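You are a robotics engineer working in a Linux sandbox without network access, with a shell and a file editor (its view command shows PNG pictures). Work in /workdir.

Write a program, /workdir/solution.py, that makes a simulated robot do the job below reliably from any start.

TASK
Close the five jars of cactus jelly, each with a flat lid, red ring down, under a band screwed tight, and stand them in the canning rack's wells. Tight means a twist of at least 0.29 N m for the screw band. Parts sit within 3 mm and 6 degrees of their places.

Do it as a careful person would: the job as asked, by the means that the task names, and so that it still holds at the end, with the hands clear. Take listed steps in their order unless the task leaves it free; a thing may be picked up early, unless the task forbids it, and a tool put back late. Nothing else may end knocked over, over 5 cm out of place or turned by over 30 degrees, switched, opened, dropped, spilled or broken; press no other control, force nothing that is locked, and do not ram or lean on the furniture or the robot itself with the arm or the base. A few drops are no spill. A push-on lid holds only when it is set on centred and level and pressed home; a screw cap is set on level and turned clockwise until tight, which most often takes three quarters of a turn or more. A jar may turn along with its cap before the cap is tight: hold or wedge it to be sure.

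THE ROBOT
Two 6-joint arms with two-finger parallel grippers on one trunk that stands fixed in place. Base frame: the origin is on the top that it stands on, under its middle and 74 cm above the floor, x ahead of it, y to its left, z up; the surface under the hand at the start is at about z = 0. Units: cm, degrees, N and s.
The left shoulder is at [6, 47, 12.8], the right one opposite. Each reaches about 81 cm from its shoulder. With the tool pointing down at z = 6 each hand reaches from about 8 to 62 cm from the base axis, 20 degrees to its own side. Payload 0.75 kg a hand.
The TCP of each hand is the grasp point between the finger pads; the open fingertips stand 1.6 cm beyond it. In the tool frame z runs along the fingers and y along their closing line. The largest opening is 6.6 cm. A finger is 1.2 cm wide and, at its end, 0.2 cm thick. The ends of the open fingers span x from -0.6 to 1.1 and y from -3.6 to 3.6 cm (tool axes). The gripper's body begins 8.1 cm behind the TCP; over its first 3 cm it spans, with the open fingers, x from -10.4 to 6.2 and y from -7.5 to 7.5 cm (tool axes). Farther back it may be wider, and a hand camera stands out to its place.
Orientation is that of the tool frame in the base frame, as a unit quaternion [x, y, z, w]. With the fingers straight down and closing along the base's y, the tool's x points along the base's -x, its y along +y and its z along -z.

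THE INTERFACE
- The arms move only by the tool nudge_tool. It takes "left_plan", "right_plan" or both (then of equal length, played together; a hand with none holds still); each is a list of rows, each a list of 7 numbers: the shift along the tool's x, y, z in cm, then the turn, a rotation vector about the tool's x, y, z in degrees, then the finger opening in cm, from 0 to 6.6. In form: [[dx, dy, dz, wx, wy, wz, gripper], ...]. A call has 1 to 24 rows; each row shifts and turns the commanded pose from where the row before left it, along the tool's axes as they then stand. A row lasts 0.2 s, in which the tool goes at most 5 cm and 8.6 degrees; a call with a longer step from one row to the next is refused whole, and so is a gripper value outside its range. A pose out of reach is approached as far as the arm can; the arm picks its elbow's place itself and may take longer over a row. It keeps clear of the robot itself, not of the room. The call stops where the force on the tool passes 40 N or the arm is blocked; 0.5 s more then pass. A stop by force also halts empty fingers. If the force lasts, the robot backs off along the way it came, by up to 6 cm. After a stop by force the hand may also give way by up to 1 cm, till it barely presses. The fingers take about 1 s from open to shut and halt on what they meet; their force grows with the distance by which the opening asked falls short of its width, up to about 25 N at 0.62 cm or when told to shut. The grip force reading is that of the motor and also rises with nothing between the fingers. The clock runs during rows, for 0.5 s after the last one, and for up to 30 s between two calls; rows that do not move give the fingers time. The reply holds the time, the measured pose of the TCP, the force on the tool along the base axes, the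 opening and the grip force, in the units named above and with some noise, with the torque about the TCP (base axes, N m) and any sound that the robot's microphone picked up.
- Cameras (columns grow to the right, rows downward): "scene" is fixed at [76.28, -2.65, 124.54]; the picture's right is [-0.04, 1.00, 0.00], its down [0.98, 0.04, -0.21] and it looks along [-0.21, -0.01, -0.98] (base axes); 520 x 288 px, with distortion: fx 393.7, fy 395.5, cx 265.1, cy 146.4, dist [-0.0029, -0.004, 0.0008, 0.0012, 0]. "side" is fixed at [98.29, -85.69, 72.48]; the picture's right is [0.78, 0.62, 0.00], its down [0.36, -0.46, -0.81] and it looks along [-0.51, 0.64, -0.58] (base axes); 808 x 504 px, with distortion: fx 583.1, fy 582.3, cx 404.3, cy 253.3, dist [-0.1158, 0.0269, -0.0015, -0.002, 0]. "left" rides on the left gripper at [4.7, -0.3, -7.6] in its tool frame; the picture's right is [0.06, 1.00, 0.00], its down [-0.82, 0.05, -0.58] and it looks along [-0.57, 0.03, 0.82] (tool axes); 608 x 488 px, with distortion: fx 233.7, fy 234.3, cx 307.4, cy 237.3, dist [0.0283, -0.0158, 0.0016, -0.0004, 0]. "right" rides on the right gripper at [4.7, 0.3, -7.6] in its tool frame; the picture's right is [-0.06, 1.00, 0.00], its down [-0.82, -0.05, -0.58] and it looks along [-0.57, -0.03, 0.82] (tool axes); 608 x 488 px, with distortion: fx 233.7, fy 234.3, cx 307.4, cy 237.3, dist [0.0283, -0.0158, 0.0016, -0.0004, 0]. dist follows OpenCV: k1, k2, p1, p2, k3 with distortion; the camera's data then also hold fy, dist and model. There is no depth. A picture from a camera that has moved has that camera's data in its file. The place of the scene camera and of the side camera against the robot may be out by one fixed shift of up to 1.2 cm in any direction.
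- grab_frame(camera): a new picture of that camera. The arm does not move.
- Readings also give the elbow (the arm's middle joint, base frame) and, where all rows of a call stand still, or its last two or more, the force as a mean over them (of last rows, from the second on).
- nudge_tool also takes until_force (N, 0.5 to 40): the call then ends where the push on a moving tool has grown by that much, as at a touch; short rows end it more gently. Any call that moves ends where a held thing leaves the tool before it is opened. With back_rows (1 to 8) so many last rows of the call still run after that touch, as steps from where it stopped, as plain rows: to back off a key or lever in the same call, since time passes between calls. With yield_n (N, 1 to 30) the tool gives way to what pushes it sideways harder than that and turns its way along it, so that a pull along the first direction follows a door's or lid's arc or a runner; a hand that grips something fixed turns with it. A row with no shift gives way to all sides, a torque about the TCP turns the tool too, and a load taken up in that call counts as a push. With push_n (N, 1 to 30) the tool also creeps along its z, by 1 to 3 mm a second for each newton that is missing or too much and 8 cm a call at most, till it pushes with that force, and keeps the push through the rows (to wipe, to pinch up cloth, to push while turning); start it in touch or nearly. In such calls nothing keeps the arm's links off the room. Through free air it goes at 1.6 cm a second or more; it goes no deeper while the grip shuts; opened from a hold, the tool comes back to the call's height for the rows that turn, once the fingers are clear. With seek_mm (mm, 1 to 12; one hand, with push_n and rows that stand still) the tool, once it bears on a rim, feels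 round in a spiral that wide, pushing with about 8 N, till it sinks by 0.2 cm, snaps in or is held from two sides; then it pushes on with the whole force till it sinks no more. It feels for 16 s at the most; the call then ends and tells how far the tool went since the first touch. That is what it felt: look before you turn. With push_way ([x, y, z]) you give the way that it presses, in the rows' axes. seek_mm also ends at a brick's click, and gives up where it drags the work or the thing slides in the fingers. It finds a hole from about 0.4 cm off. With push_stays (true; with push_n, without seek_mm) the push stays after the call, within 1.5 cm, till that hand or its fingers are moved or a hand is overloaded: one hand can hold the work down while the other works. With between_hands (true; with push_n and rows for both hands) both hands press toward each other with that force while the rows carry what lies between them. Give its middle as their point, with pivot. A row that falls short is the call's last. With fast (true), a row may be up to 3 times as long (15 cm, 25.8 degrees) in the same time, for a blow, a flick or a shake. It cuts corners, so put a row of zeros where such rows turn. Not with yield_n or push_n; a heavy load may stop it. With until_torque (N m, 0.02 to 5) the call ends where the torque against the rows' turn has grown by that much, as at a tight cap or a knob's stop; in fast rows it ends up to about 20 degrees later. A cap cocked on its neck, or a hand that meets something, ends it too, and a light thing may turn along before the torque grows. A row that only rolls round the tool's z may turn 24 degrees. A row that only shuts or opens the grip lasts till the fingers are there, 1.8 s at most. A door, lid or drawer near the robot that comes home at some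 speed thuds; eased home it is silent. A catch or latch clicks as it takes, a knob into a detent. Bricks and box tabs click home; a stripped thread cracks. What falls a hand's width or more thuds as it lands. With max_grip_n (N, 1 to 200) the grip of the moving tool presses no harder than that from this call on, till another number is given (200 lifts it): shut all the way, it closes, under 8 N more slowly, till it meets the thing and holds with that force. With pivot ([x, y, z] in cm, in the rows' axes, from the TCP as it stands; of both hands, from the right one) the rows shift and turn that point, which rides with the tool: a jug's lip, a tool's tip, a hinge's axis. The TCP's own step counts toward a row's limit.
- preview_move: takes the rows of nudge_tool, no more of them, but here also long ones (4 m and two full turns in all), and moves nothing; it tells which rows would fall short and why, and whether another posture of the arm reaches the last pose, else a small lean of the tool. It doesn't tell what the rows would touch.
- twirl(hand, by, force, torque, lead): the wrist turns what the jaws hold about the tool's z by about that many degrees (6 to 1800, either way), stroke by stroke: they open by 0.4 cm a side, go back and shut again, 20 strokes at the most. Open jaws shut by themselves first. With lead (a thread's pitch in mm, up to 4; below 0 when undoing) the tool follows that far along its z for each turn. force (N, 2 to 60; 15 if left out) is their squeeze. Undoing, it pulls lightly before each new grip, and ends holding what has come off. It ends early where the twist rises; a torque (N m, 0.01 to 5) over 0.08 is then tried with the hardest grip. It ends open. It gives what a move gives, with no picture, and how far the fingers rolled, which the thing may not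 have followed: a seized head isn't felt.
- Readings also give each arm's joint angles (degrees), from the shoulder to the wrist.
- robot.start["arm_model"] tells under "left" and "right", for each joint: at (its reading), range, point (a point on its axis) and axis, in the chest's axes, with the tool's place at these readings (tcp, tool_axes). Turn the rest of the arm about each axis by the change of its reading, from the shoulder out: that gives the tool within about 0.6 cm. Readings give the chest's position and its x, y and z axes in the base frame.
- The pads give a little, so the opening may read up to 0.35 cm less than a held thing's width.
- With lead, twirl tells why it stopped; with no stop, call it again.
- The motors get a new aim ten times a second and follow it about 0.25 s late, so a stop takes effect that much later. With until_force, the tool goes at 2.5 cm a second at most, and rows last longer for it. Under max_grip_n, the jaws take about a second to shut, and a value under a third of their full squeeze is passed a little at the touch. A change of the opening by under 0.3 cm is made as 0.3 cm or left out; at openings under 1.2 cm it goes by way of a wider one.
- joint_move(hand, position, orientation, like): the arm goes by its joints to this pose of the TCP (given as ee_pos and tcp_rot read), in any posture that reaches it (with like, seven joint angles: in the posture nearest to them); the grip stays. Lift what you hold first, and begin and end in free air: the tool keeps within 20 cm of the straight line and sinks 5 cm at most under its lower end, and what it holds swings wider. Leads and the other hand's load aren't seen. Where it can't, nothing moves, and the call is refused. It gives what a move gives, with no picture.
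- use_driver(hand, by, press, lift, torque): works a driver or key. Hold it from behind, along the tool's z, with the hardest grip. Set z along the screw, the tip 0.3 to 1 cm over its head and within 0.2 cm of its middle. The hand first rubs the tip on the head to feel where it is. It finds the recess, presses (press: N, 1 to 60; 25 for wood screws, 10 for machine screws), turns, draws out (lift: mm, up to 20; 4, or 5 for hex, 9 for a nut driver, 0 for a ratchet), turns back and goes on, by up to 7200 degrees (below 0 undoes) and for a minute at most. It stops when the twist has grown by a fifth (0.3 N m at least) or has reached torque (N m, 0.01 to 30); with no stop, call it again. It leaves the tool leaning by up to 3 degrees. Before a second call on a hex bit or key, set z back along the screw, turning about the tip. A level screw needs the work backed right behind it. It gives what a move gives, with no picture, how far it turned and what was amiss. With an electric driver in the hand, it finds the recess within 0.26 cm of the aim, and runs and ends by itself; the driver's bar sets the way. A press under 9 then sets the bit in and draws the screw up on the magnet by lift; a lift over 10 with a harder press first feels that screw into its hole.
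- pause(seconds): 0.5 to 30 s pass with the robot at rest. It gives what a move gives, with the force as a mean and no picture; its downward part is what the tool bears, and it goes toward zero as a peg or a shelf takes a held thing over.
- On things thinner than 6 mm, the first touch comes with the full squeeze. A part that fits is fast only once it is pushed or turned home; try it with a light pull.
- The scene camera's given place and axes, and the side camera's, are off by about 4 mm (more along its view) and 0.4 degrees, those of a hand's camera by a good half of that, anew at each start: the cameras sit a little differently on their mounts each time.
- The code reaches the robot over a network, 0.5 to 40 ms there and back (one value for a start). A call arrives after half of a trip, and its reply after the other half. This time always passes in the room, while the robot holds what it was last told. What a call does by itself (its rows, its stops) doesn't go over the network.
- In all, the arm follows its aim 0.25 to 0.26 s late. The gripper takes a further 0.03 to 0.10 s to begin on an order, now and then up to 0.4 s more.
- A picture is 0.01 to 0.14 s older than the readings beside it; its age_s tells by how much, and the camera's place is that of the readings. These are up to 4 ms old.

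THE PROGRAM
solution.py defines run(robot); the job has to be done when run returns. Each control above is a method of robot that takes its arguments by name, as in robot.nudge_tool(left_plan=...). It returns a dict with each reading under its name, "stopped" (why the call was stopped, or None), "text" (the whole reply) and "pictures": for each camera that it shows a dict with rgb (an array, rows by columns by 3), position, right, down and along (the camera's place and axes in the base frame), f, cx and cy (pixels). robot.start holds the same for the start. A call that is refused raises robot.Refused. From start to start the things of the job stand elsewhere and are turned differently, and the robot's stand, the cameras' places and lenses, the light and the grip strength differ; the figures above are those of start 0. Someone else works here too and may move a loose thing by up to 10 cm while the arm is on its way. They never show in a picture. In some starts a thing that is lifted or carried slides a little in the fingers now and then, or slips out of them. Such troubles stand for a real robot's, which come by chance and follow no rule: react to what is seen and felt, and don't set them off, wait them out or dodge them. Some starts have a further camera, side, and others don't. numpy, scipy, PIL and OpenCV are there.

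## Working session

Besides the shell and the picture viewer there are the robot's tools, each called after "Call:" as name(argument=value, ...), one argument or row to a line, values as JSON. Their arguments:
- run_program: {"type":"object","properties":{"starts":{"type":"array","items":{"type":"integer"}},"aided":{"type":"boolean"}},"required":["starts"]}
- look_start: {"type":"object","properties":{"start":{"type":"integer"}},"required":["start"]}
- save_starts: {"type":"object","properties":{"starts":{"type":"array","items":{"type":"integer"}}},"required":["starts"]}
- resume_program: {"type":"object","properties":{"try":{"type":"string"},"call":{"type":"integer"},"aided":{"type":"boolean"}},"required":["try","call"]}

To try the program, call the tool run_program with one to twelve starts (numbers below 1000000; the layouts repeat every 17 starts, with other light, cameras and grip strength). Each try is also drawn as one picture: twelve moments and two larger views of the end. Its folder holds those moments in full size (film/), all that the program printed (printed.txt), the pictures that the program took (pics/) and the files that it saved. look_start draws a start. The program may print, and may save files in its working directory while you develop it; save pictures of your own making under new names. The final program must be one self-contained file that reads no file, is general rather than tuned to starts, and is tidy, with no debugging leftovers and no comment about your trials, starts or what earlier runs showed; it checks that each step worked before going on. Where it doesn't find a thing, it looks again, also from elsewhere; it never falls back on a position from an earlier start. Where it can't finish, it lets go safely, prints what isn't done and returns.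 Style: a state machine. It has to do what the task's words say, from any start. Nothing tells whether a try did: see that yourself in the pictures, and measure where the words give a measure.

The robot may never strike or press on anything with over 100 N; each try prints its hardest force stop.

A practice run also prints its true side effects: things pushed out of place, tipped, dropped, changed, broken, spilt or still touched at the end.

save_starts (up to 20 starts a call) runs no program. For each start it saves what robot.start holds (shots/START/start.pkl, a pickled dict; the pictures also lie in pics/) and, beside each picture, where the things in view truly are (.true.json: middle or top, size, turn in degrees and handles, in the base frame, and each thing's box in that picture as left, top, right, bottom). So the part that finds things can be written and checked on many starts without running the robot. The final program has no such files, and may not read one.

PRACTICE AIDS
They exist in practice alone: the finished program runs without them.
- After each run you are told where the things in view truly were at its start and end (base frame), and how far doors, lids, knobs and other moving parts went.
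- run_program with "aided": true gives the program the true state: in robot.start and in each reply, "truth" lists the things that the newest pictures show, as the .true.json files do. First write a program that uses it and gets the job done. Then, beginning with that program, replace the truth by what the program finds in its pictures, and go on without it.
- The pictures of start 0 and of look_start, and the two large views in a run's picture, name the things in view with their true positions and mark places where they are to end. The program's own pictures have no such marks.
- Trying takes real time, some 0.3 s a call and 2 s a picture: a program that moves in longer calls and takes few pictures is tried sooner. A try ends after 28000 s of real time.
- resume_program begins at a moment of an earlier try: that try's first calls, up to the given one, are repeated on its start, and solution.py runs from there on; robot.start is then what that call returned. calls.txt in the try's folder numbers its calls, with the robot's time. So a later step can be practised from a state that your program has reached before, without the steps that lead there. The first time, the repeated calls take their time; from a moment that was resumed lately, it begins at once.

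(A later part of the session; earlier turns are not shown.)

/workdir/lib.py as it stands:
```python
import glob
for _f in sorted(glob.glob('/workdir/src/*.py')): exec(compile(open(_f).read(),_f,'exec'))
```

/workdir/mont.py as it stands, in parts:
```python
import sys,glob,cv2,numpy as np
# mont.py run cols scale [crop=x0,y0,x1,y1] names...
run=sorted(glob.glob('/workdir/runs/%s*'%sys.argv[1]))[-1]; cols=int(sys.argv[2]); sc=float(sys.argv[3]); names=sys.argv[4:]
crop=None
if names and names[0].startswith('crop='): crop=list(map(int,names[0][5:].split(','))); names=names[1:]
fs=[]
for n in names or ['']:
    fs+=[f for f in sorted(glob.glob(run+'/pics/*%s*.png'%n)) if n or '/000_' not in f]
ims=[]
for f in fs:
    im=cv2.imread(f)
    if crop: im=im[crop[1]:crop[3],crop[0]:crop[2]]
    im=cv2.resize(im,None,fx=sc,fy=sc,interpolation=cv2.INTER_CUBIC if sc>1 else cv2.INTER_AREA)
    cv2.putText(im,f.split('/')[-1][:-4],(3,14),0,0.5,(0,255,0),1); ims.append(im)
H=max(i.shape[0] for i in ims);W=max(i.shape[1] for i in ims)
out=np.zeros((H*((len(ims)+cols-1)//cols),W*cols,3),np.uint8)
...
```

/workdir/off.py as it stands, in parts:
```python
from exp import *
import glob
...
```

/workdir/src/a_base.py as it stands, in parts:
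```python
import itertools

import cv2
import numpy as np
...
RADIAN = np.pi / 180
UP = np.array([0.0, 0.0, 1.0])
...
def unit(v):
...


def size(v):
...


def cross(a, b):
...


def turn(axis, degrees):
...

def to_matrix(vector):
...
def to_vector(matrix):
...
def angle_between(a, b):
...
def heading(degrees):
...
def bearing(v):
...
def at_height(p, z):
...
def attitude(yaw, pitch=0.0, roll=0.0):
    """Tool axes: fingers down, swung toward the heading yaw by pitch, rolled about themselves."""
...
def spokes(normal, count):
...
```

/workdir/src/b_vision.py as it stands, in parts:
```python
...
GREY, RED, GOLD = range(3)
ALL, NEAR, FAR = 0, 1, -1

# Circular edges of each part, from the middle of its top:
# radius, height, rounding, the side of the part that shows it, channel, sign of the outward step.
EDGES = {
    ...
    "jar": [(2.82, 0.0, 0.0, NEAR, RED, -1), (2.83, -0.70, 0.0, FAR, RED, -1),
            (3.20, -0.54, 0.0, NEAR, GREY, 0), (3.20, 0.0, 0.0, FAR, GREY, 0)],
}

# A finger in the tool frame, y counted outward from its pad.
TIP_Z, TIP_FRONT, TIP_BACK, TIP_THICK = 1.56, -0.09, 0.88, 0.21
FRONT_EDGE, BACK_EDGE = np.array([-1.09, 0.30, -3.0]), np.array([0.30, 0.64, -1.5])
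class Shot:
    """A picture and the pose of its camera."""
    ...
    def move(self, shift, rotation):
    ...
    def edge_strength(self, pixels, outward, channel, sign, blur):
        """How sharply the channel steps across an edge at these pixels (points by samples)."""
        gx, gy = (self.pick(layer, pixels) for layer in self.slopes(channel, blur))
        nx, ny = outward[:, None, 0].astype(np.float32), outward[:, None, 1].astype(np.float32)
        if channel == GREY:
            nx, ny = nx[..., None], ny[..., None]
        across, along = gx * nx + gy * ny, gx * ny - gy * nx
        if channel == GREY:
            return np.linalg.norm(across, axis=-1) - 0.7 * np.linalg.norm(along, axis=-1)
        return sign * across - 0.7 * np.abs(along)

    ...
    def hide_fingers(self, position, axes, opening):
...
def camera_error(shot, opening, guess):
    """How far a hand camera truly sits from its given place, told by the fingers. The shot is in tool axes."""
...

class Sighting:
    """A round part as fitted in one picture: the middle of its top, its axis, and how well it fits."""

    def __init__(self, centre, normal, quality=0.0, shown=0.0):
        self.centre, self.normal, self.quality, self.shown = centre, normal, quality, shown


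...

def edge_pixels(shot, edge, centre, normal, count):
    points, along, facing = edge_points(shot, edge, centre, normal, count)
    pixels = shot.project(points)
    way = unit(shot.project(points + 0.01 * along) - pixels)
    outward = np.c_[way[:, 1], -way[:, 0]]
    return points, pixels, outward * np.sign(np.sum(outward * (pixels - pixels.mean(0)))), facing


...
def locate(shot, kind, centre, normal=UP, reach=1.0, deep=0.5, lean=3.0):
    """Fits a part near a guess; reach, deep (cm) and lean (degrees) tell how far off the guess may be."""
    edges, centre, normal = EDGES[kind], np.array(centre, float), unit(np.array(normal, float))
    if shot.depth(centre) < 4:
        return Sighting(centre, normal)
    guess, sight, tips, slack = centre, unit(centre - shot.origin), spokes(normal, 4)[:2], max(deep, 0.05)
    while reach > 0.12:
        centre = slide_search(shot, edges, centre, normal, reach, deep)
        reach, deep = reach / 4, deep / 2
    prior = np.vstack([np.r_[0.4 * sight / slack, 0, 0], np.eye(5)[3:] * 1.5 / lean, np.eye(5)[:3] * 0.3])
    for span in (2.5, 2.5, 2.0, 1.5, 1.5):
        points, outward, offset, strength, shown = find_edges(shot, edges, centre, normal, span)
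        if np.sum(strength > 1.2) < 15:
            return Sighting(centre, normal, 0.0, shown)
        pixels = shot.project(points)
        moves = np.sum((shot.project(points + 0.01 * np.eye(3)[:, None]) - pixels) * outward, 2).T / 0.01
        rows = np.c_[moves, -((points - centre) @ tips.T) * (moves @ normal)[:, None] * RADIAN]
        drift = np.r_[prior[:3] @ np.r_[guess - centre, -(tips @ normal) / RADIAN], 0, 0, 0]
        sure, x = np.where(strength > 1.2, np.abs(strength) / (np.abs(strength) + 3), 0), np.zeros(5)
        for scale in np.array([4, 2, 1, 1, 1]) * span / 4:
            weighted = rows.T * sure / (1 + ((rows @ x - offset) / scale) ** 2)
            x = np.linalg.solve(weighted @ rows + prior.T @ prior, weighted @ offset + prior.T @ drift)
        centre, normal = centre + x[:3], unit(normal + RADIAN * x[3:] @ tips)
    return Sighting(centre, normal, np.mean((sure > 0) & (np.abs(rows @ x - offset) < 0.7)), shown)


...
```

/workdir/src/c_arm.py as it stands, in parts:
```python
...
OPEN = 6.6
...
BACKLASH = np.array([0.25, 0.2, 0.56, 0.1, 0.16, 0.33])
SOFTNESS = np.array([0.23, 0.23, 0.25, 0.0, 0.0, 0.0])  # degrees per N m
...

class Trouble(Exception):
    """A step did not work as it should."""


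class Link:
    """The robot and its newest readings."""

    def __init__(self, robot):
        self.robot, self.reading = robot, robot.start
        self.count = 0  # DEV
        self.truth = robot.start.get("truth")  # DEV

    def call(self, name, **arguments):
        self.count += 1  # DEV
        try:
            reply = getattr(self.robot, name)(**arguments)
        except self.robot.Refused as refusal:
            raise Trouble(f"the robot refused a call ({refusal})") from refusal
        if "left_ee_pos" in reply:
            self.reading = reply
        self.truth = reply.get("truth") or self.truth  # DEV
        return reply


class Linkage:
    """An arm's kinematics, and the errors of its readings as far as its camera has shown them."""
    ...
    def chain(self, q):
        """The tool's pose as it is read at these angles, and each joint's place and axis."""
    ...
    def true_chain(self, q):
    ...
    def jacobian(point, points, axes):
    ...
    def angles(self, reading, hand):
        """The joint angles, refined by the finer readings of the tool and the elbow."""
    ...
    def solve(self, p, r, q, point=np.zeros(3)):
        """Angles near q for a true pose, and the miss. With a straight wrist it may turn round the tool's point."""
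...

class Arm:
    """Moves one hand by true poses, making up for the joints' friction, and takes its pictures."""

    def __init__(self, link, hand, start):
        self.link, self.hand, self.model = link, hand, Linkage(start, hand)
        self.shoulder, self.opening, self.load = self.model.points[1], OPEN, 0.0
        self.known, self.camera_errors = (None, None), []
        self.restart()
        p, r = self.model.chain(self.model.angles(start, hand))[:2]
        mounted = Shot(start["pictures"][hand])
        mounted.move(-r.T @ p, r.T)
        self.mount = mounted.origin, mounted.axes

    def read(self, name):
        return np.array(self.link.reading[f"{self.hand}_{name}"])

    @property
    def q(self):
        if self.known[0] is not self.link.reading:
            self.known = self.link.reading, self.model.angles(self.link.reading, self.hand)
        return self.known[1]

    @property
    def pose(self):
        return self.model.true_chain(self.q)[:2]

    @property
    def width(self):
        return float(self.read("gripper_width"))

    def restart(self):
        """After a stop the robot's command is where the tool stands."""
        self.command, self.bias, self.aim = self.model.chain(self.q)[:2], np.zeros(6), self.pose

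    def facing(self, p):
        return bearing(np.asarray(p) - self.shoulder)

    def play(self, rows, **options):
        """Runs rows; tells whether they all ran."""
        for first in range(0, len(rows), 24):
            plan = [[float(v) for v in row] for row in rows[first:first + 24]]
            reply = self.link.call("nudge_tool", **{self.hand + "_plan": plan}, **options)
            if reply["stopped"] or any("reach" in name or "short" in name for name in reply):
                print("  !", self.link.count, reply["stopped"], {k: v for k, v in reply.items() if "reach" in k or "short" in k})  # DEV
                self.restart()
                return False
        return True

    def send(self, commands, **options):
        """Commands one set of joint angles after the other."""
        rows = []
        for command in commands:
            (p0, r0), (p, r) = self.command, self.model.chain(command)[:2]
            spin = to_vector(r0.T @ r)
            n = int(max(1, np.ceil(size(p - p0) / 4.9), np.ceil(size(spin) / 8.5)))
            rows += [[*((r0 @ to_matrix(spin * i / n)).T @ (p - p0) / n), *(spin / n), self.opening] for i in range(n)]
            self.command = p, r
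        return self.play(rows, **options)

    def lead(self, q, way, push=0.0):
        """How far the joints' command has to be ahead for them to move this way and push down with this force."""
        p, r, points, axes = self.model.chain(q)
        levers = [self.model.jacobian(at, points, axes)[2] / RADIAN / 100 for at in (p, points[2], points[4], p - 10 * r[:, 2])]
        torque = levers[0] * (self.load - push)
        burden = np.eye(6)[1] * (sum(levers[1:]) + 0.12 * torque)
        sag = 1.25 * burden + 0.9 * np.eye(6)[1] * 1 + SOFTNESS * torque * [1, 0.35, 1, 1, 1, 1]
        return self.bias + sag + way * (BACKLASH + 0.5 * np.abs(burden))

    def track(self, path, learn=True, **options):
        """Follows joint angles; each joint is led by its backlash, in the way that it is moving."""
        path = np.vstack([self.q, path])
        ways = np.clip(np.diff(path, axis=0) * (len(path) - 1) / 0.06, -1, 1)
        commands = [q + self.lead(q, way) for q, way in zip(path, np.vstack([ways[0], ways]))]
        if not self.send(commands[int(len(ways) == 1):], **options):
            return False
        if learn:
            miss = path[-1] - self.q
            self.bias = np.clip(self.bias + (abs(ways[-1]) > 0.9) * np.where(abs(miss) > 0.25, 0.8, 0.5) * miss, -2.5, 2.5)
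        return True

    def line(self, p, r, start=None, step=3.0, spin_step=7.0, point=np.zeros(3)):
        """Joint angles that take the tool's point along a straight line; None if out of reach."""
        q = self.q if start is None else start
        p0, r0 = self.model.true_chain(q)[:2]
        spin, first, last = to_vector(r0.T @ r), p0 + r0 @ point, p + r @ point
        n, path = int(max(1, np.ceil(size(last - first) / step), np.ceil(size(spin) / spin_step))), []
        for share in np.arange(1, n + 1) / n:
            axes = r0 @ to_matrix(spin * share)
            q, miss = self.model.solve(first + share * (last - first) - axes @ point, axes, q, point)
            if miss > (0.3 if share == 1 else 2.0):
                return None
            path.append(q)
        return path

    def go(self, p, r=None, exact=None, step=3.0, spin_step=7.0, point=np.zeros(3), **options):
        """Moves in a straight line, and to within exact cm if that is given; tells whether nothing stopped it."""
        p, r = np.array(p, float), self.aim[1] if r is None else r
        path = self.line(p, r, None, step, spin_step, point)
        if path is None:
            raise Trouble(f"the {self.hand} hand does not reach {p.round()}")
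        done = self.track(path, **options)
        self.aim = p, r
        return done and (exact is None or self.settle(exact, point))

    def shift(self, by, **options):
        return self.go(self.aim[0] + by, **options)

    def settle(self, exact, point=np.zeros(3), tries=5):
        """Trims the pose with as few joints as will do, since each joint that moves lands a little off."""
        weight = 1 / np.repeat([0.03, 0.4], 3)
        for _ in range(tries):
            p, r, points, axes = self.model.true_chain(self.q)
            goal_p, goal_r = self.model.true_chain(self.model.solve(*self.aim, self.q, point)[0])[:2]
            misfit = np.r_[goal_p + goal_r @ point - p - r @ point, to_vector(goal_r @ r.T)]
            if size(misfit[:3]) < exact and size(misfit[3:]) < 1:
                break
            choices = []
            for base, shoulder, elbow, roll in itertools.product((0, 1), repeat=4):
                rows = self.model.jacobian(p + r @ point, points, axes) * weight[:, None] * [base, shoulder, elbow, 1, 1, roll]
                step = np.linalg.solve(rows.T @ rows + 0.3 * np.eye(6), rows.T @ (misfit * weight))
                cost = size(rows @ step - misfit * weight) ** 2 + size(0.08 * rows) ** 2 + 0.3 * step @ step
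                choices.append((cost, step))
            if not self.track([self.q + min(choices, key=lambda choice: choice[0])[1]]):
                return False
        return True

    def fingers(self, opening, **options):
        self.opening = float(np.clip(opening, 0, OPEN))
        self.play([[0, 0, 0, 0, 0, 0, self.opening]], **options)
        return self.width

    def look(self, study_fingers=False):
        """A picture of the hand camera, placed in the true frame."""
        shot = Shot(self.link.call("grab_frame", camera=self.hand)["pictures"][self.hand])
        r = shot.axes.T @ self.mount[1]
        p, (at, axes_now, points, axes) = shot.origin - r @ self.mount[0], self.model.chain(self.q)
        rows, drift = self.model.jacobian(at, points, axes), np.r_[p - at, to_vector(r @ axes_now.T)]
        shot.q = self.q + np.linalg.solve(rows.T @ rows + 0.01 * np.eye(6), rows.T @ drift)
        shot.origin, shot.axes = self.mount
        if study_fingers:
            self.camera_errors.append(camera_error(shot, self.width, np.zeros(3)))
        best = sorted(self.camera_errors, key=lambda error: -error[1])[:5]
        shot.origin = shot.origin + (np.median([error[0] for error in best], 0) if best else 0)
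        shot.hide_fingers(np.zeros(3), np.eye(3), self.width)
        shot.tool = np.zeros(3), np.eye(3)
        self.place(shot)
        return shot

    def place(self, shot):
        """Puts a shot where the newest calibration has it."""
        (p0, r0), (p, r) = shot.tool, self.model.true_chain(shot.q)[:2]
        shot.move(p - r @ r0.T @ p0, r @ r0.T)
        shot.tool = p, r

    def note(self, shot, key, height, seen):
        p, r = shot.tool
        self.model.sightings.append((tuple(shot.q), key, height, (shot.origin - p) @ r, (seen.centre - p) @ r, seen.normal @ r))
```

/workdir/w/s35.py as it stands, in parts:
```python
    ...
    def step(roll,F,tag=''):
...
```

View /workdir/w/a.png

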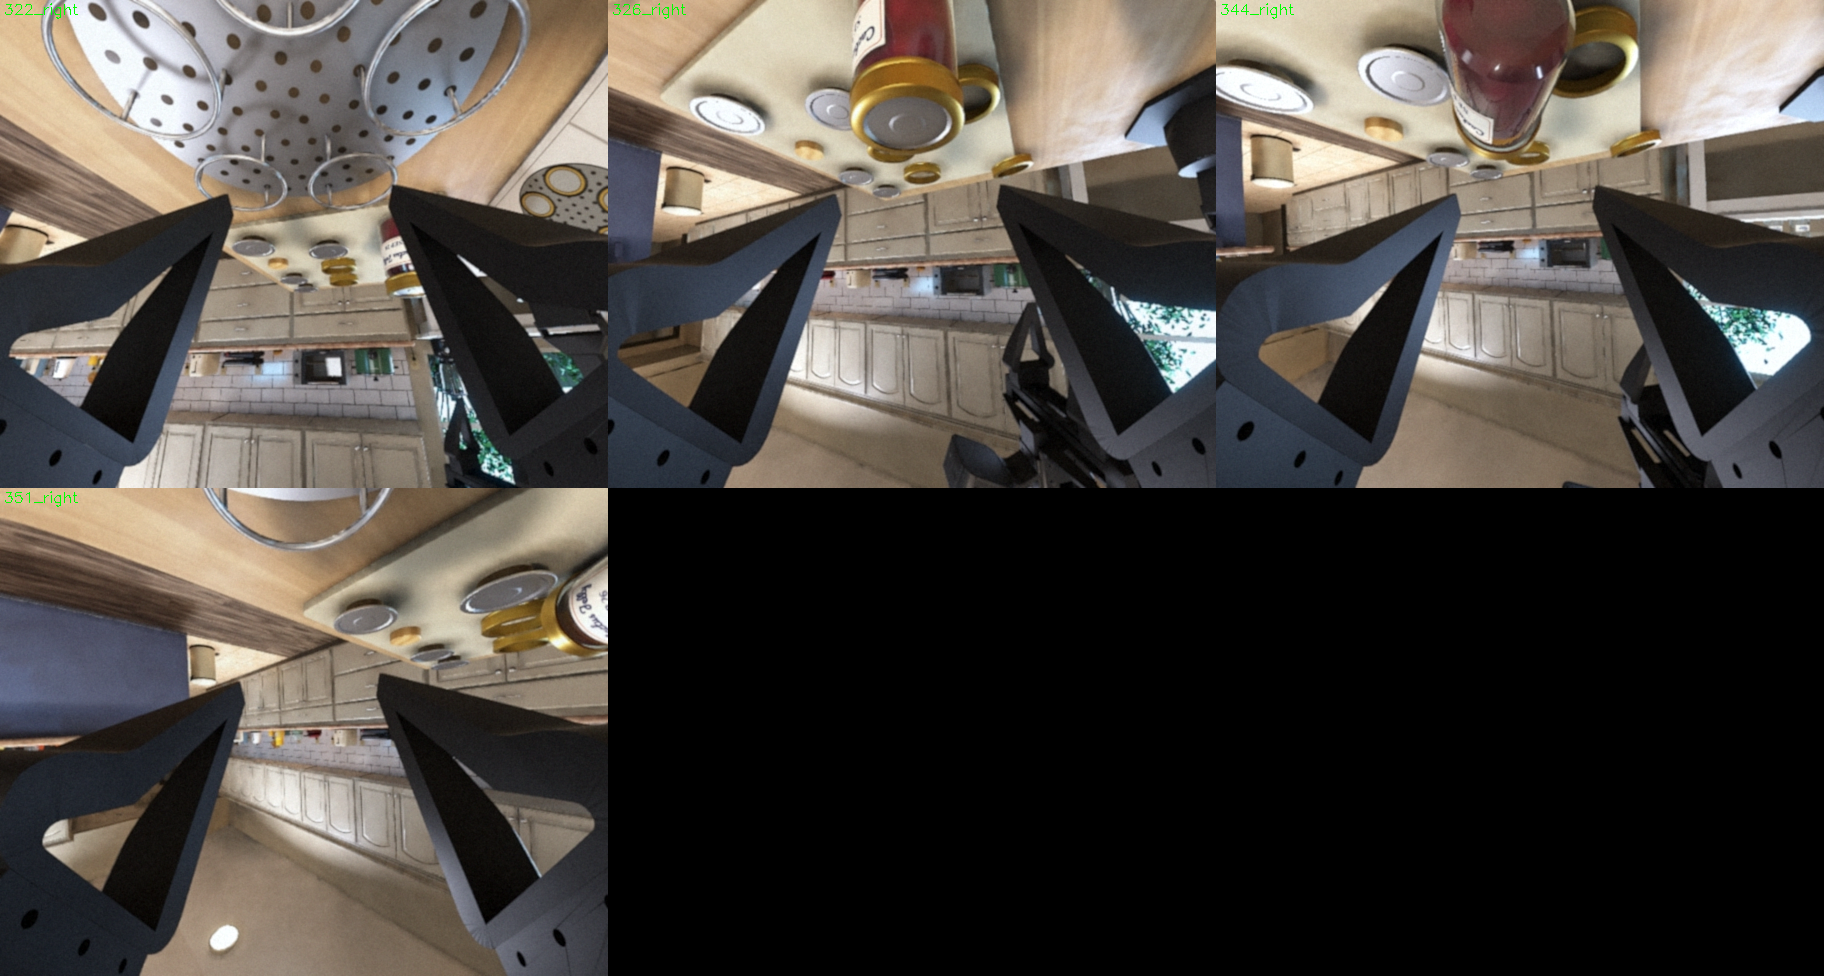

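```bash
cd /workdir; for r in 041_start0 042_start0 043_start0 039_start0; do echo $r; ls runs/$r/pics | grep right.png | tr '\n' ' '; done;  python3 mont.py 042 3 1.0 right
```

```text
041_start0
000_right.png 042_start0
322_right.png 326_right.png 335_right.png 340_right.png 348_right.png 353_right.png 043_start0
322_right.png 039_start0
321_right.png 6 (976, 1824, 3)
```

View /workdir/w/a.png

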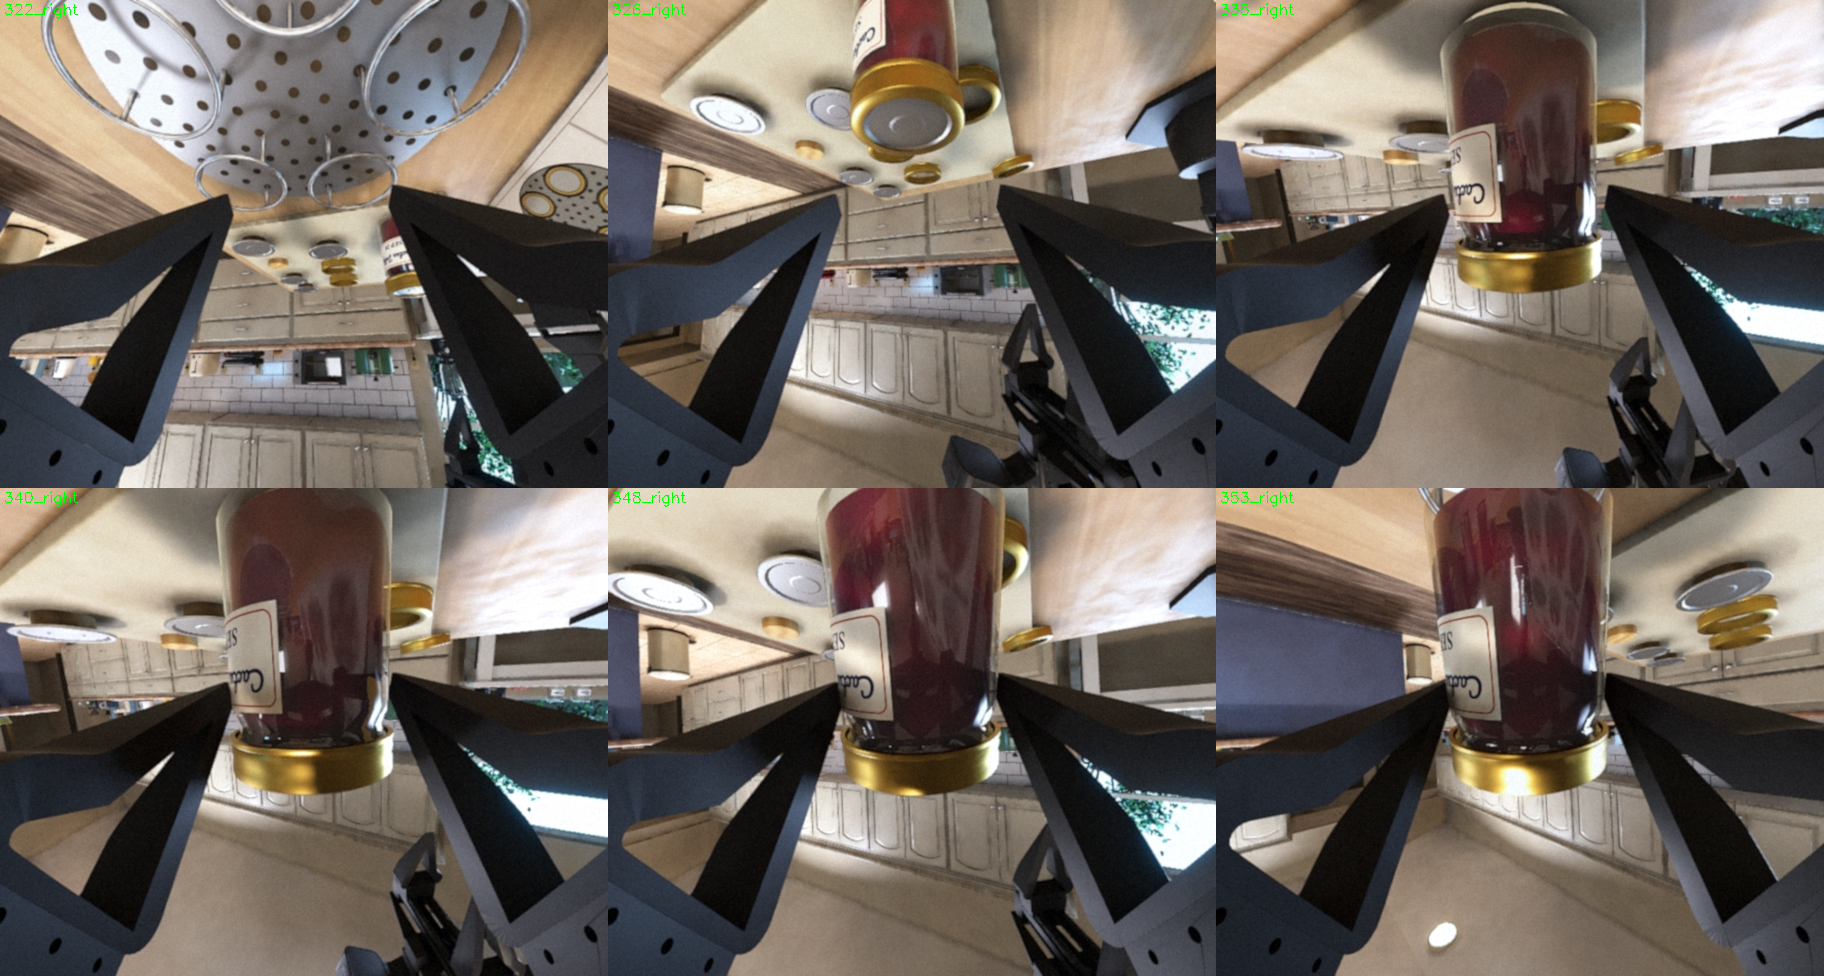

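```bash
cd /workdir; grep -h '  !' runs/*/printed.txt | cut -c1-420 | sort | uniq | head -20; grep -h -i 'reach\|commanded' runs/*/printed.txt | cut -c1-400 | sort | uniq | head; ls runs/042_start0; head -c 1500 runs/042_start0/calls.txt
```

```text
  ! 15 None {'left hand out of reach, approached as far as the arm can': "row 1 (row 1: the arm can't take that pose from this posture; short by 0.0 cm and 3.0 degrees)"}
  ! 15 stopped in row 5 (right hand): the held thing left the tool; the commanded pose is now the measured one {}
  ! 16 stopped in row 3 (left hand): the force on the tool passed its limit at 49 N (the readings are from after the stop); the commanded pose is now the measured one {}
  ! 16 stopped in row 3 (right hand): the held thing left the tool; the commanded pose is now the measured one {}
  ! 18 stopped in row 9 (right hand): the force on the tool passed its limit at 40 N (the readings are from after the stop); the commanded pose is now the measured one {}
  ! 19 stopped in row 6 (right hand): the held thing left the tool; the commanded pose is now the measured one {}
  ! 21 stopped in row 3 (right hand): the held thing left the tool; the commanded pose is now the measured one {}
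  ! 26 stopped in row 1 (left hand): the force on the tool passed its limit at 43 N (the readings are from after the stop); the commanded pose is now the measured one {}
  ! 29 stopped in row 1 (left hand): the force on the tool passed its limit at 48 N (the readings are from after the stop); the commanded pose is now the measured one {}
  ! 30 stopped in row 6 (right hand): the force on the tool passed its limit at 40 N (the readings are from after the stop); the commanded pose is now the measured one {}
  ! 32 stopped in row 5 (right hand): the held thing left the tool; the commanded pose is now the measured one {}
  ! 34 stopped in row 4 (right hand): the held thing left the tool; the commanded pose is now the measured one {}
  ! 37 stopped in row 6 (left hand): the force on the tool passed its limit at 56 N (the readings are from after the stop); the commanded pose is now the measured one {}
  ! 40 stopped in row 1 (right hand): the held thing left the tool; the commanded pose is now the measured one {}
  ! 53 stopped in row 5 (right hand): the held thing left the tool; the commanded pose is now the measured one {}
  ! 61 stopped in row 1 (left hand): the force on the tool passed its limit at 46 N (the readings are from after the stop); the commanded pose is now the measured one {}
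  ! 63 None {'right hand out of reach, approached as far as the arm can': "row 2 (row 2: the arm can't take that pose from this posture; short by 0.5 cm and 0.0 degrees)"}
  ! 71 stopped in row 3 (right hand): the held thing left the tool; the commanded pose is now the measured one {}
  ! 72 stopped in row 4 (right hand): the held thing left the tool; the commanded pose is now the measured one {}
  ! None ["row 2 (row 2: the arm can't take that pose from this posture; short by 1.7 cm and 1.0 degrees)"]
    raise Trouble(f"the {self.hand} hand does not reach {p.round()}")
    view(a,c,attitude(a.facing(c),35),17); c=b.see(a,'band',c,reach=2).centre
  ! 15 None {'left hand out of reach, approached as far as the arm can': "row 1 (row 1: the arm can't take that pose from this posture; short by 0.0 cm and 3.0 degrees)"}
  ! 15 stopped in row 5 (right hand): the held thing left the tool; the commanded pose is now the measured one {}
  ! 16 stopped in row 3 (left hand): the force on the tool passed its limit at 49 N (the readings are from after the stop); the commanded pose is now the measured one {}
  ! 16 stopped in row 3 (right hand): the held thing left the tool; the commanded pose is now the measured one {}
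  ! 18 stopped in row 9 (right hand): the force on the tool passed its limit at 40 N (the readings are from after the stop); the commanded pose is now the measured one {}
  ! 19 stopped in row 6 (right hand): the held thing left the tool; the commanded pose is now the measured one {}
  ! 21 stopped in row 3 (right hand): the held thing left the tool; the commanded pose is now the measured one {}
  ! 26 stopped in row 1 (left hand): the force on the tool passed its limit at 43 N (the readings are from after the stop); the commanded pose is now the measured one {}
calls.txt
film
film.png
pics
printed.txt
solution.py
1 1.1 s pause
2 3.2 s nudge_tool
3 3.2 s grab_frame
4 4.4 s nudge_tool
5 5.1 s nudge_tool
6 6.4 s nudge_tool
7 7.1 s nudge_tool
8 7.1 s grab_frame
9 8.1 s nudge_tool
10 9.4 s nudge_tool
11 9.4 s grab_frame
12 11.6 s nudge_tool
13 13.3 s nudge_tool
14 14.0 s nudge_tool
15 14.8 s nudge_tool
16 15.7 s nudge_tool
17 16.8 s nudge_tool
18 18.9 s nudge_tool
19 21.2 s nudge_tool
20 22.8 s nudge_tool
21 22.8 s grab_frame
22 24.1 s nudge_tool
23 25.6 s nudge_tool
24 26.5 s nudge_tool
25 27.2 s nudge_tool
26 27.9 s nudge_tool
27 28.6 s nudge_tool
28 29.3 s nudge_tool
29 31.1 s nudge_tool
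30 32.0 s nudge_tool
31 33.5 s nudge_tool
32 33.5 s grab_frame
33 35.4 s nudge_tool
34 37.5 s nudge_tool
35 39.5 s nudge_tool
36 39.5 s grab_frame
37 40.9 s nudge_tool
38 41.6 s nudge_tool
39 42.3 s nudge_tool
40 43.1 s nudge_tool
41 43.9 s nudge_tool
42 44.6 s nudge_tool
43 45.9 s nudge_tool
44 47.1 s nudge_tool
45 48.5 s nudge_tool
46 49.6 s nudge_tool
47 49.6 s grab_frame
48 52.9 s nudge_tool
49 54.6 s nudge_tool
50 54.6 s grab_frame
51 55.7 s pause
52 56.4 s nudge_tool
53 58.9 s nudge_tool
54 60.2 s nudge_tool
55 60.2 s grab_frame
56 61.6 s nudge_tool
57 62.4 s nudge_tool
58 63.7 s nudge_tool
59 64.4 s nudge_tool
60 65.1 s nudge_tool
61 65.1 s grab_frame
62 66.1 s nudge_tool
63 67.4 s nudge_tool
64 67.4 s grab_frame
65 69.0 s nudge_tool
66 71.5 s nudge_tool
67 72.2 s nudge_tool
68 73.0 s nudge_tool
69 73.7 s nudge_tool
70 73.7 s grab_frame
71 74.5 s nudge_tool
72 75.2 s nudge_tool
73 75.9 s nudge_to
```

```bash
cd /workdir; df -h . | tail -1; du -sh runs; mkdir -p old && cp -r src old/src_v0 && cp exp.py old/
python3 - <<'E'
import re
p='src/a_base.py'; s=open(p).read()
s=s.replace("import itertools\n","import itertools\nfrom functools import partial\n")
s+='''

def box(xs, ys, zs):
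    """Points that fill a box."""
    return np.array(list(itertools.product(*(np.linspace(a, b, int(abs(b - a) / 2.5) + 2) for a, b in (xs, ys, zs)))))


class Trouble(Exception):
    """A step did not work as it should."""
'''
open(p,'w').write(s)

p='src/b_vision.py'; s=open(p).read()
s=s.replace("ALL, NEAR, FAR = 0, 1, -1","ALL, NEAR, FAR, WALL = 0, 1, -1, 2")
s=s.replace('''# Circular edges of each part, from the middle of its top:
# radius, height, rounding, the side of the part that shows it, channel, sign of the outward step.''','''# Radius and height of each kind of part.
BULK = {"lid": (3.36, 0.3), "band": (3.7, 1.65), "jar": (3.4, 9.6), "closed jar": (3.7, 10.02), "rack": (12.3, 3.85)}

# The edges of each part, from the middle of its top: radius, height, rounding (of a wall: its length),
# the side of the part that shows it, channel, sign of the outward step.''')
s=s.replace('''            (3.20, -0.54, 0.0, NEAR, GREY, 0), (3.20, 0.0, 0.0, FAR, GREY, 0)],
}''','''            (3.20, -0.54, 0.0, NEAR, GREY, 0), (3.20, 0.0, 0.0, FAR, GREY, 0)],
    "closed jar": [(3.55, -1.65, 0.0, NEAR, GOLD, 0), (3.29, -0.30, 0.30, NEAR, GOLD, 0),
                   (3.55, -0.4, 1.0, WALL, GOLD, -1), (3.39, -4.0, 5.0, WALL, GREY, 0), (3.1, -4.0, 5.0, WALL, RED, -1)],
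    "well": [(3.75, 0.0, 0.18, ALL, GREY, 0), (3.75, 0.0, -0.18, ALL, GREY, 0)],
}''')
s=s.replace('''        return sign * across - 0.7 * np.abs(along)''','''        return (sign * across if sign else np.abs(across)) - 0.7 * np.abs(along)''')
a=s.index('class Sighting:'); b=s.index('def edge_pixels')
s=s[:a]+'''class Part:
    """A round part: the middle of its top, its axis, and how well it fitted the picture that it was seen in."""

    def __init__(self, kind, centre, normal=UP, quality=0.0, shown=0.0):
        self.kind, self.centre, self.normal = kind, np.array(centre, float), np.array(normal, float)
        self.quality, self.shown = quality, shown

    @property
    def lean(self):
        return angle_between(self.normal, UP)

    @property
    def foot(self):
        return self.centre - BULK[self.kind][1] * self.normal

    def moved(self, shift, rotation):
        return Part(self.kind, rotation @ self.centre + shift, rotation @ self.normal, self.quality, self.shown)

    def outline(self):
        radius, height = BULK[self.kind]
        levels = np.linspace(self.centre, self.foot, int(height / 3) + 2)
        return (levels[:, None] + radius * spokes(self.normal, 16)).reshape(-1, 3)

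    def distance(self, points):
        radius, height = BULK[self.kind]
        along = (points - self.centre) @ self.normal
        out = np.linalg.norm(points - self.centre - along[:, None] * self.normal, axis=1) - radius
        return beyond(np.c_[out, np.abs(along + height / 2) - height / 2])


def beyond(excess):
    """The distance from a solid, given how far points lie beyond each pair of its faces."""
    return np.linalg.norm(np.maximum(excess, 0), axis=1) + np.minimum(excess.max(1), 0)


def edge_points(shot, edge, centre, normal, count):
    radius, height, rounding, side = edge[:4]
    if side == WALL:
        toward = cross(cross(normal, shot.origin - centre), normal)
        angle = np.degrees(np.arccos(min(radius / size(toward), 1)))
        out = np.repeat([turn(normal, sign * angle) @ unit(toward) for sign in (1, -1)], int(count * rounding / 20) + 3, 0)
        heights = np.tile(np.linspace(height, height - rounding, len(out) // 2), 2)[:, None]
        along = np.sign(cross(out, toward) @ normal)[:, None] * normal
        return centre + heights * normal + radius * out, along, np.full(len(out), angle > 30)
    out = spokes(normal, count)
    along = cross(normal, out)
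    points = centre + height * normal + radius * out
    sight = unit(shot.origin - points)
    if rounding:
        points = points + rounding * unit(cross(along, sight)) * np.sign(sight @ normal)[:, None]
    facing = np.sum(out * sight, 1)
    return points, along, np.ones(count, bool) if side == ALL else side * facing > 0


'''+s[b:]
s=s.replace('''        return Sighting(centre, normal)
''','''        return Part(kind, centre, normal)
''').replace("return Sighting(centre, normal, 0.0, shown)","return Part(kind, centre, normal, 0.0, shown)").replace("return Sighting(centre, normal, np.mean(","return Part(kind, centre, normal, np.mean(")
s=s.replace('''        rows = np.c_[moves, -((points - centre) @ tips.T) * (moves @ normal)[:, None] * RADIAN]
''','''        arms = (points - centre) * RADIAN
        rows = np.c_[moves, (arms @ normal)[:, None] * (moves @ tips.T) - (arms @ tips.T) * (moves @ normal)[:, None]]
''')
s=s.replace('''        drift = np.r_[prior[:3] @ np.r_[guess - centre, -(tips @ normal) / RADIAN], 0, 0, 0]''','''        drift = np.r_[prior[:3] @ np.r_[guess - centre, -(tips @ normal) / RADIAN], 0, 0, 0]''')
open(p,'w').write(s)

p='src/c_arm.py'; s=open(p).read()
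s=s.replace('''class Trouble(Exception):
    """A step did not work as it should."""


''','')
open(p,'w').write(s)
E
grep -n "Sighting" src/*.py
```

```text
/dev/vda        252G  2.4G   79G   3% /
921M	runs
```

```bash
cd /workdir; python3 - <<'E'
p='src/c_arm.py'; s=open(p).read()
a=s.index('class Arm:')
s=s[:a]
s=s.replace('''class Link:''','''# The hand's bulk in the tool frame: rail, mount, camera and wrist, and one finger counted from its pad.
PALM = np.vstack([box((-2.5, 2.5), (-7.5, 7.5), (-8.1, -11.1)), box((-10.4, -6.0), (-2.2, 2.2), (-8.0, -12.0)),
                  box((3.2, 6.2), (-1.8, 1.8), (-7.6, -11.0)), box((-2.5, 2.5), (-2.5, 2.5), (-11.1, -22.5))])
FINGER = np.vstack([box((-2.0, 2.35), (0.75, 4.3), (-3.3, -6.5)), box((-1.1, 1.5), (0.3, 1.5), (-1.0, -1.4)),
                    box((TIP_FRONT, TIP_BACK), (0.0, TIP_THICK), (TIP_Z - 0.1, TIP_Z))])
CORNER, PAD = np.array([TIP_FRONT, 0.0, TIP_Z]), np.array([0.4, 0.0, TIP_Z])
BERTH = 2.0  # the room that the arms like to keep round them


class Link:''')
s+='''class Arm:
    """Moves one hand by true poses, making up for the joints' friction, and takes its pictures."""

    def __init__(self, link, hand, room):
        start = link.robot.start
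        self.link, self.hand, self.room, self.model = link, hand, room, Linkage(start, hand)
        self.shoulder, self.opening, self.load, self.held = self.model.points[1], OPEN, 0.0, None
        self.known, self.camera_errors, self.astray = (None, None), [], False
        self.restart()
        p, r = self.model.chain(self.q)[:2]
        mounted = Shot(start["pictures"][hand])
        mounted.move(-r.T @ p, r.T)
        self.mount = mounted.origin, mounted.axes

    def read(self, name):
        return np.array(self.link.reading[f"{self.hand}_{name}"])

    @property
    def q(self):
        if self.known[0] is not self.link.reading:
            self.known = self.link.reading, self.model.angles(self.link.reading, self.hand)
        return self.known[1]

    @property
    def pose(self):
        return self.model.true_chain(self.q)[:2]

    @property
    def width(self):
        return float(self.read("gripper_width"))

    @property
    def carried(self):
        return self.held.moved(*self.pose)

    def hold(self, part):
        p, r = self.pose
        self.held = part.moved(-r.T @ p, r.T)

    def restart(self):
        """After a stop the robot's command is where the tool stands."""
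        self.command, self.bias, self.aim = self.model.chain(self.q)[:2], np.zeros(6), self.pose

    def facing(self, p):
        return bearing(np.asarray(p) - self.shoulder)

    def play(self, rows):
        for first in range(0, len(rows), 24):
            plan = [[float(v) for v in row] for row in rows[first:first + 24]]
            reply = self.link.call("nudge_tool", **{self.hand + "_plan": plan})
            self.astray = self.astray or any("out of reach" in name for name in reply)
            if any("out of reach" in name for name in reply): print("  !", self.link.count, [v for k, v in reply.items() if "reach" in k])  # DEV
            if reply["stopped"]:
                self.restart()
                raise Trouble(reply["stopped"].split(";")[0])

    def send(self, commands):
        """Commands one set of joint angles after the other."""
        rows = []
        for command in commands:
            (p0, r0), (p, r) = self.command, self.model.chain(command)[:2]
            spin = to_vector(r0.T @ r)
            n = int(max(1, np.ceil(size(p - p0) / 4.9), np.ceil(size(spin) / 8.5)))
            rows += [[*((r0 @ to_matrix(spin * i / n)).T @ (p - p0) / n), *(spin / n), self.opening] for i in range(n)]
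            self.command = p, r
        self.play(rows)

    def lead(self, q, way, push=0.0):
        """How far the joints' command has to be ahead for them to move this way and push down with this force."""
        p, r, points, axes = self.model.chain(q)
        levers = [self.model.jacobian(at, points, axes)[2] / RADIAN / 100 for at in (p, points[2], points[4], p - 10 * r[:, 2])]
        torque = levers[0] * (self.load - push)
        burden = np.eye(6)[1] * (sum(levers[1:]) + 0.12 * torque)
        sag = 1.25 * burden + 0.9 * np.eye(6)[1] + SOFTNESS * torque * [1, 0.35, 1, 1, 1, 1]
        return self.bias + sag + way * (BACKLASH + 0.5 * np.abs(burden))

    def track(self, path, learn=True):
        """Follows joint angles; each joint is led by its backlash, in the way that it is moving."""
        path = np.vstack([self.q, path])
        ways = np.clip(np.diff(path, axis=0) * (len(path) - 1) / 0.06, -1, 1)
        commands = [q + self.lead(q, way) for q, way in zip(path, np.vstack([ways[0], ways]))]
        self.send(commands[int(len(ways) == 1):])
        if learn:
            miss = path[-1] - self.q
            self.bias = np.clip(self.bias + (abs(ways[-1]) > 0.9) * np.where(abs(miss) > 0.25, 0.8, 0.5) * miss, -2.5, 2.5)

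    def put(self, point, at, r=None, step=2.0, spin_step=6.0, exact=None, learn=True):
        """Takes a point of the tool straight to a place, and to within exact cm if that is given."""
        q, (p0, r0), r = self.q, self.pose, self.aim[1] if r is None else r
        spin, first, path = to_vector(r0.T @ r), p0 + r0 @ point, []
        n = int(max(1, np.ceil(size(at - first) / step), np.ceil(size(spin) / spin_step)))
        for share in np.arange(1, n + 1) / n:
            axes = r0 @ to_matrix(spin * share)
            q, miss = self.model.solve(first + share * (at - first) - axes @ point, axes, q, point)
            if miss > (0.4 if share == 1 else 2.0):
                raise Trouble(f"the {self.hand} hand does not reach {at.round()}")
            path.append(q)
        self.track(path, learn)
        self.aim = at - r @ point, r
        if exact:
            self.settle(point, exact)

    def shift(self, by, **options):
        self.put(PAD, self.aim[0] + self.aim[1] @ PAD + by, **options)

    def settle(self, point, exact):
        """Trims the pose with as few joints as will do, since each joint that moves lands a little off."""
        weight, before = 1 / np.repeat([0.03, 0.4], 3), np.inf
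        for _ in range(5):
            p, r, points, axes = self.model.true_chain(self.q)
            goal_p, goal_r = self.model.true_chain(self.model.solve(*self.aim, self.q, point)[0])[:2]
            misfit = np.r_[goal_p + goal_r @ point - p - r @ point, to_vector(goal_r @ r.T)]
            if size(misfit[:3]) < exact and size(misfit[3:]) < 1 or size(misfit[:3]) > max(0.3, 0.85 * before):
                return
            before, choices = size(misfit[:3]), []
            for base, shoulder, elbow, roll in itertools.product((0, 1), repeat=4):
                rows = self.model.jacobian(p + r @ point, points, axes) * weight[:, None] * [base, shoulder, elbow, 1, 1, roll]
                step = np.linalg.solve(rows.T @ rows + 0.3 * np.eye(6), rows.T @ (misfit * weight))
                cost = size(rows @ step - misfit * weight) ** 2 + size(0.08 * rows) ** 2 + 0.3 * step @ step
                choices.append((cost, step))
            self.track([self.q + min(choices, key=lambda choice: choice[0])[1]])

    def posture(self, point, at, r, near=None):
        """Joint angles, elbow up and not stretched, that put a point of the tool at a place; None if there are none."""
        if near is None:
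            base = self.model.zero[0] + self.model.axes[0, 2] * (self.facing(at) - self.facing(self.model.tool[0]))
            near = [base, 10, 80, 0, 90 - angle_between(r[:, 2], -UP), 0]
        q, miss = self.model.solve(at - r @ point, r, near, point)
        return q if miss < 0.25 and q[2] > 27 else None

    def bulk(self, q):
        """Points that fill the forearm, the hand and what it holds."""
        p, r, points, axes = self.model.true_chain(q)
        finger = FINGER + [0, self.opening / 2, 0]
        tool = np.vstack([PALM, finger, finger * [1, -1, 1], *([self.held.outline()] if self.held else [])])
        forearm = np.linspace(points[2], points[4], 12)[:, None] + 2.5 * spokes(axes[3], 6)
        return np.vstack([p + tool @ r.T, *forearm])

    def room_at(self, q, spare=()):
        return -np.inf if q is None else self.room.distance(self.bulk(q), spare)

    def raised(self, q, level):
        """The posture lifted, and drawn in as far as it must be, till the hand is above a level."""
        (p, r), rise = self.model.true_chain(q)[:2], level - self.bulk(q)[:, 2].min()
        for pull in (0.0, 0.3, 0.6, 1.0) if rise > 0 else ():
            lifted = self.posture(np.zeros(3), p + rise * (UP - pull * heading(self.facing(p))), r, q)
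            if lifted is not None:
                return lifted
        return q

    def stages(self, q0, q1, step):
        """Into how many steps of this length the move between two postures falls."""
        (p0, r0), (p1, r1) = self.model.true_chain(q0)[:2], self.model.true_chain(q1)[:2]
        spin = max(size(to_vector(r0.T @ r1)), np.abs(q1 - q0).max())
        return int(np.ceil(max(size(p1 - p0) / step, spin / (1.8 * step))))

    def route(self, start, goal, spare):
        """The lowest way between two postures that has room, as the postures at its corners."""
        routes = []
        for level in (0.0, 5.0, 9.0, 13.5, 17.0, 22.0, 29.0):
            corners = [start, self.raised(start, level), self.raised(goal, level), goal]
            path = np.vstack([np.linspace(a, b, self.stages(a, b, 2.5) + 1) for a, b in zip(corners, corners[1:])])
            gaps = np.array([self.room_at(q, spare) for q in path])
            steps = 0.4 * np.arange(len(path)) - 0.6
            wanted = np.minimum(BERTH, np.minimum(gaps[0] + steps, gaps[-1] + steps[::-1]))
            routes.append((np.min(gaps - wanted), corners))
            if routes[-1][0] >= 0:
                break
        spare_room, corners = max(routes, key=lambda route: route[0])
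        if spare_room < 0: print("  ! tight route", self.hand, round(spare_room, 2))  # DEV
        if spare_room < -BERTH:
            raise Trouble(f"there is no free way for the {self.hand} arm")
        return corners

    def travel(self, point, at, r, spare=(), exact=None):
        """Takes a point of the tool to a place, round what is in the way, starting and stopping gently."""
        goal = self.posture(point, at, r)
        if goal is None:
            raise Trouble(f"the {self.hand} hand does not reach {at.round()}")
        if self.astray:
            self.astray = False
            self.link.call("joint_move", hand=self.hand, position=self.read("ee_pos").tolist(),
                           orientation=self.read("tcp_rot").tolist(), like=self.read("joint angles").tolist())
            self.restart()
        corners = self.route(self.q, goal, spare)
        for a, b in zip(corners, corners[1:]):
            count = self.stages(a, b, 2.0 if self.load else 3.5)
            stops = np.linspace(a, b, int(np.ceil(count / 19)) + 1)
            for first, last in zip(stops, stops[1:]):
                speeds = np.r_[0.3, 0.7, np.ones(int(np.ceil(count / (len(stops) - 1))) - 1), 0.6, 0.25]
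                self.track(first + np.outer(np.cumsum(speeds) / speeds.sum(), last - first))
        self.aim = at - r @ point, r
        if exact:
            self.settle(point, exact)

    def view(self, place, distance, pitch, roll=0.0, yaw=0.0, study_fingers=False):
        """A picture of a place from this distance; the hand leans out farther where it must."""
        point = np.array([4.7 - 0.14 * distance, 0.0, 0.99 * distance - 7.6])
        for more in range(0, 50, 7):
            r = attitude(self.facing(place) + yaw, pitch + more, roll)
            if self.room_at(self.posture(point, place, r)) > 0.5 * BERTH:
                self.travel(point, place, r)
                return self.look(study_fingers)
        raise Trouble(f"the {self.hand} camera gets no view of {place.round()}")

    def park(self):
        """Draws the hand back above the arm's own side of the top."""
        at = at_height(self.shoulder, 24.0) + 30.0 * EX
        self.travel(PAD, at, attitude(0.0, 15.0))

    def fingers(self, opening):
        self.opening = float(np.clip(opening, 0, OPEN))
        self.play([[0, 0, 0, 0, 0, 0, self.opening]])
        return self.width

    def let_go(self, opening=OPEN):
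        self.held, self.load = None, 0.0
        self.fingers(opening)

    def look(self, study_fingers=False):
        """A picture of the hand camera, placed in the true frame."""
        shot = Shot(self.link.call("grab_frame", camera=self.hand)["pictures"][self.hand])
        r = shot.axes.T @ self.mount[1]
        p, (at, axes_now, points, axes) = shot.origin - r @ self.mount[0], self.model.chain(self.q)
        rows, drift = self.model.jacobian(at, points, axes), np.r_[p - at, to_vector(r @ axes_now.T)]
        shot.q = self.q + np.linalg.solve(rows.T @ rows + 0.01 * np.eye(6), rows.T @ drift)
        shot.origin, shot.axes = self.mount
        if study_fingers:
            self.camera_errors.append(camera_error(shot, self.width, np.zeros(3)))
        best = sorted(self.camera_errors, key=lambda error: -error[1])[:5]
        shot.origin = shot.origin + (np.median([error[0] for error in best], 0) if best else 0)
        shot.hide_fingers(np.zeros(3), np.eye(3), self.width)
        shot.tool = np.zeros(3), np.eye(3)
        self.place(shot)
        keep(self, shot)  # DEV
        return shot

    def place(self, shot):
        """Puts a shot where the newest calibration has it."""
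        (p0, r0), (p, r) = shot.tool, self.model.true_chain(shot.q)[:2]
        shot.move(p - r @ r0.T @ p0, r @ r0.T)
        shot.tool = p, r

    def note(self, shot, key, height, seen):
        p, r = shot.tool
        self.model.sightings.append((tuple(shot.q), key, height, (shot.origin - p) @ r, (seen.centre - p) @ r, seen.normal @ r))
'''
open(p,'w').write(s)
E
cat t14.py | head -20
```

```text
from off import *
import sys,time
ims=[]; out={}
for s in range(17):
    st=pickle.load(open(f'shots/{s}/start.pkl','rb')); sh=Shot(st['pictures']['scene']); t=time.time()
    F=dict(card=fit_outline(sh,'card',(28,-5,0),(14,16,24)),mat=fit_outline(sh,'mat',(52,28,0),(14,14,15)),rack=fit_outline(sh,'rack',(50,-5,0),(20,20,0)),board=fit_outline(sh,'board',(52,-40,0),(14,14,15)))
    T=truth0(s); rk=[t for t in T if 'rack' in t['name']][0]; off=np.r_[rk['centre'][:2],0]-F['rack'].origin
    print(s,' '.join('%s %.1f %.1f %.0f q%.2f |'%(k,*(v.origin+off)[:2],v.yaw,v.quality) for k,v in F.items()),off[:2],'%.1fs'%(time.time()-t))
    out[s]={k:(*(v.origin+off)[:2],v.yaw) for k,v in F.items()}
    im=cv2.resize(sh.image.astype(np.uint8),None,fx=2,fy=2,interpolation=cv2.INTER_CUBIC)
    for k,v in F.items():
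        for p in sh.project(v.world(outline(k)[0])): cv2.circle(im,tuple((p*2+.5).astype(int)),1,(0,255,0),-1)
    ims.append(im[:460,80:1000])
pickle.dump(out,open('w/fix.pkl','wb'))
sheet([ims[i] for i in (0,4,5,6,10,11,12,16)],2)
```

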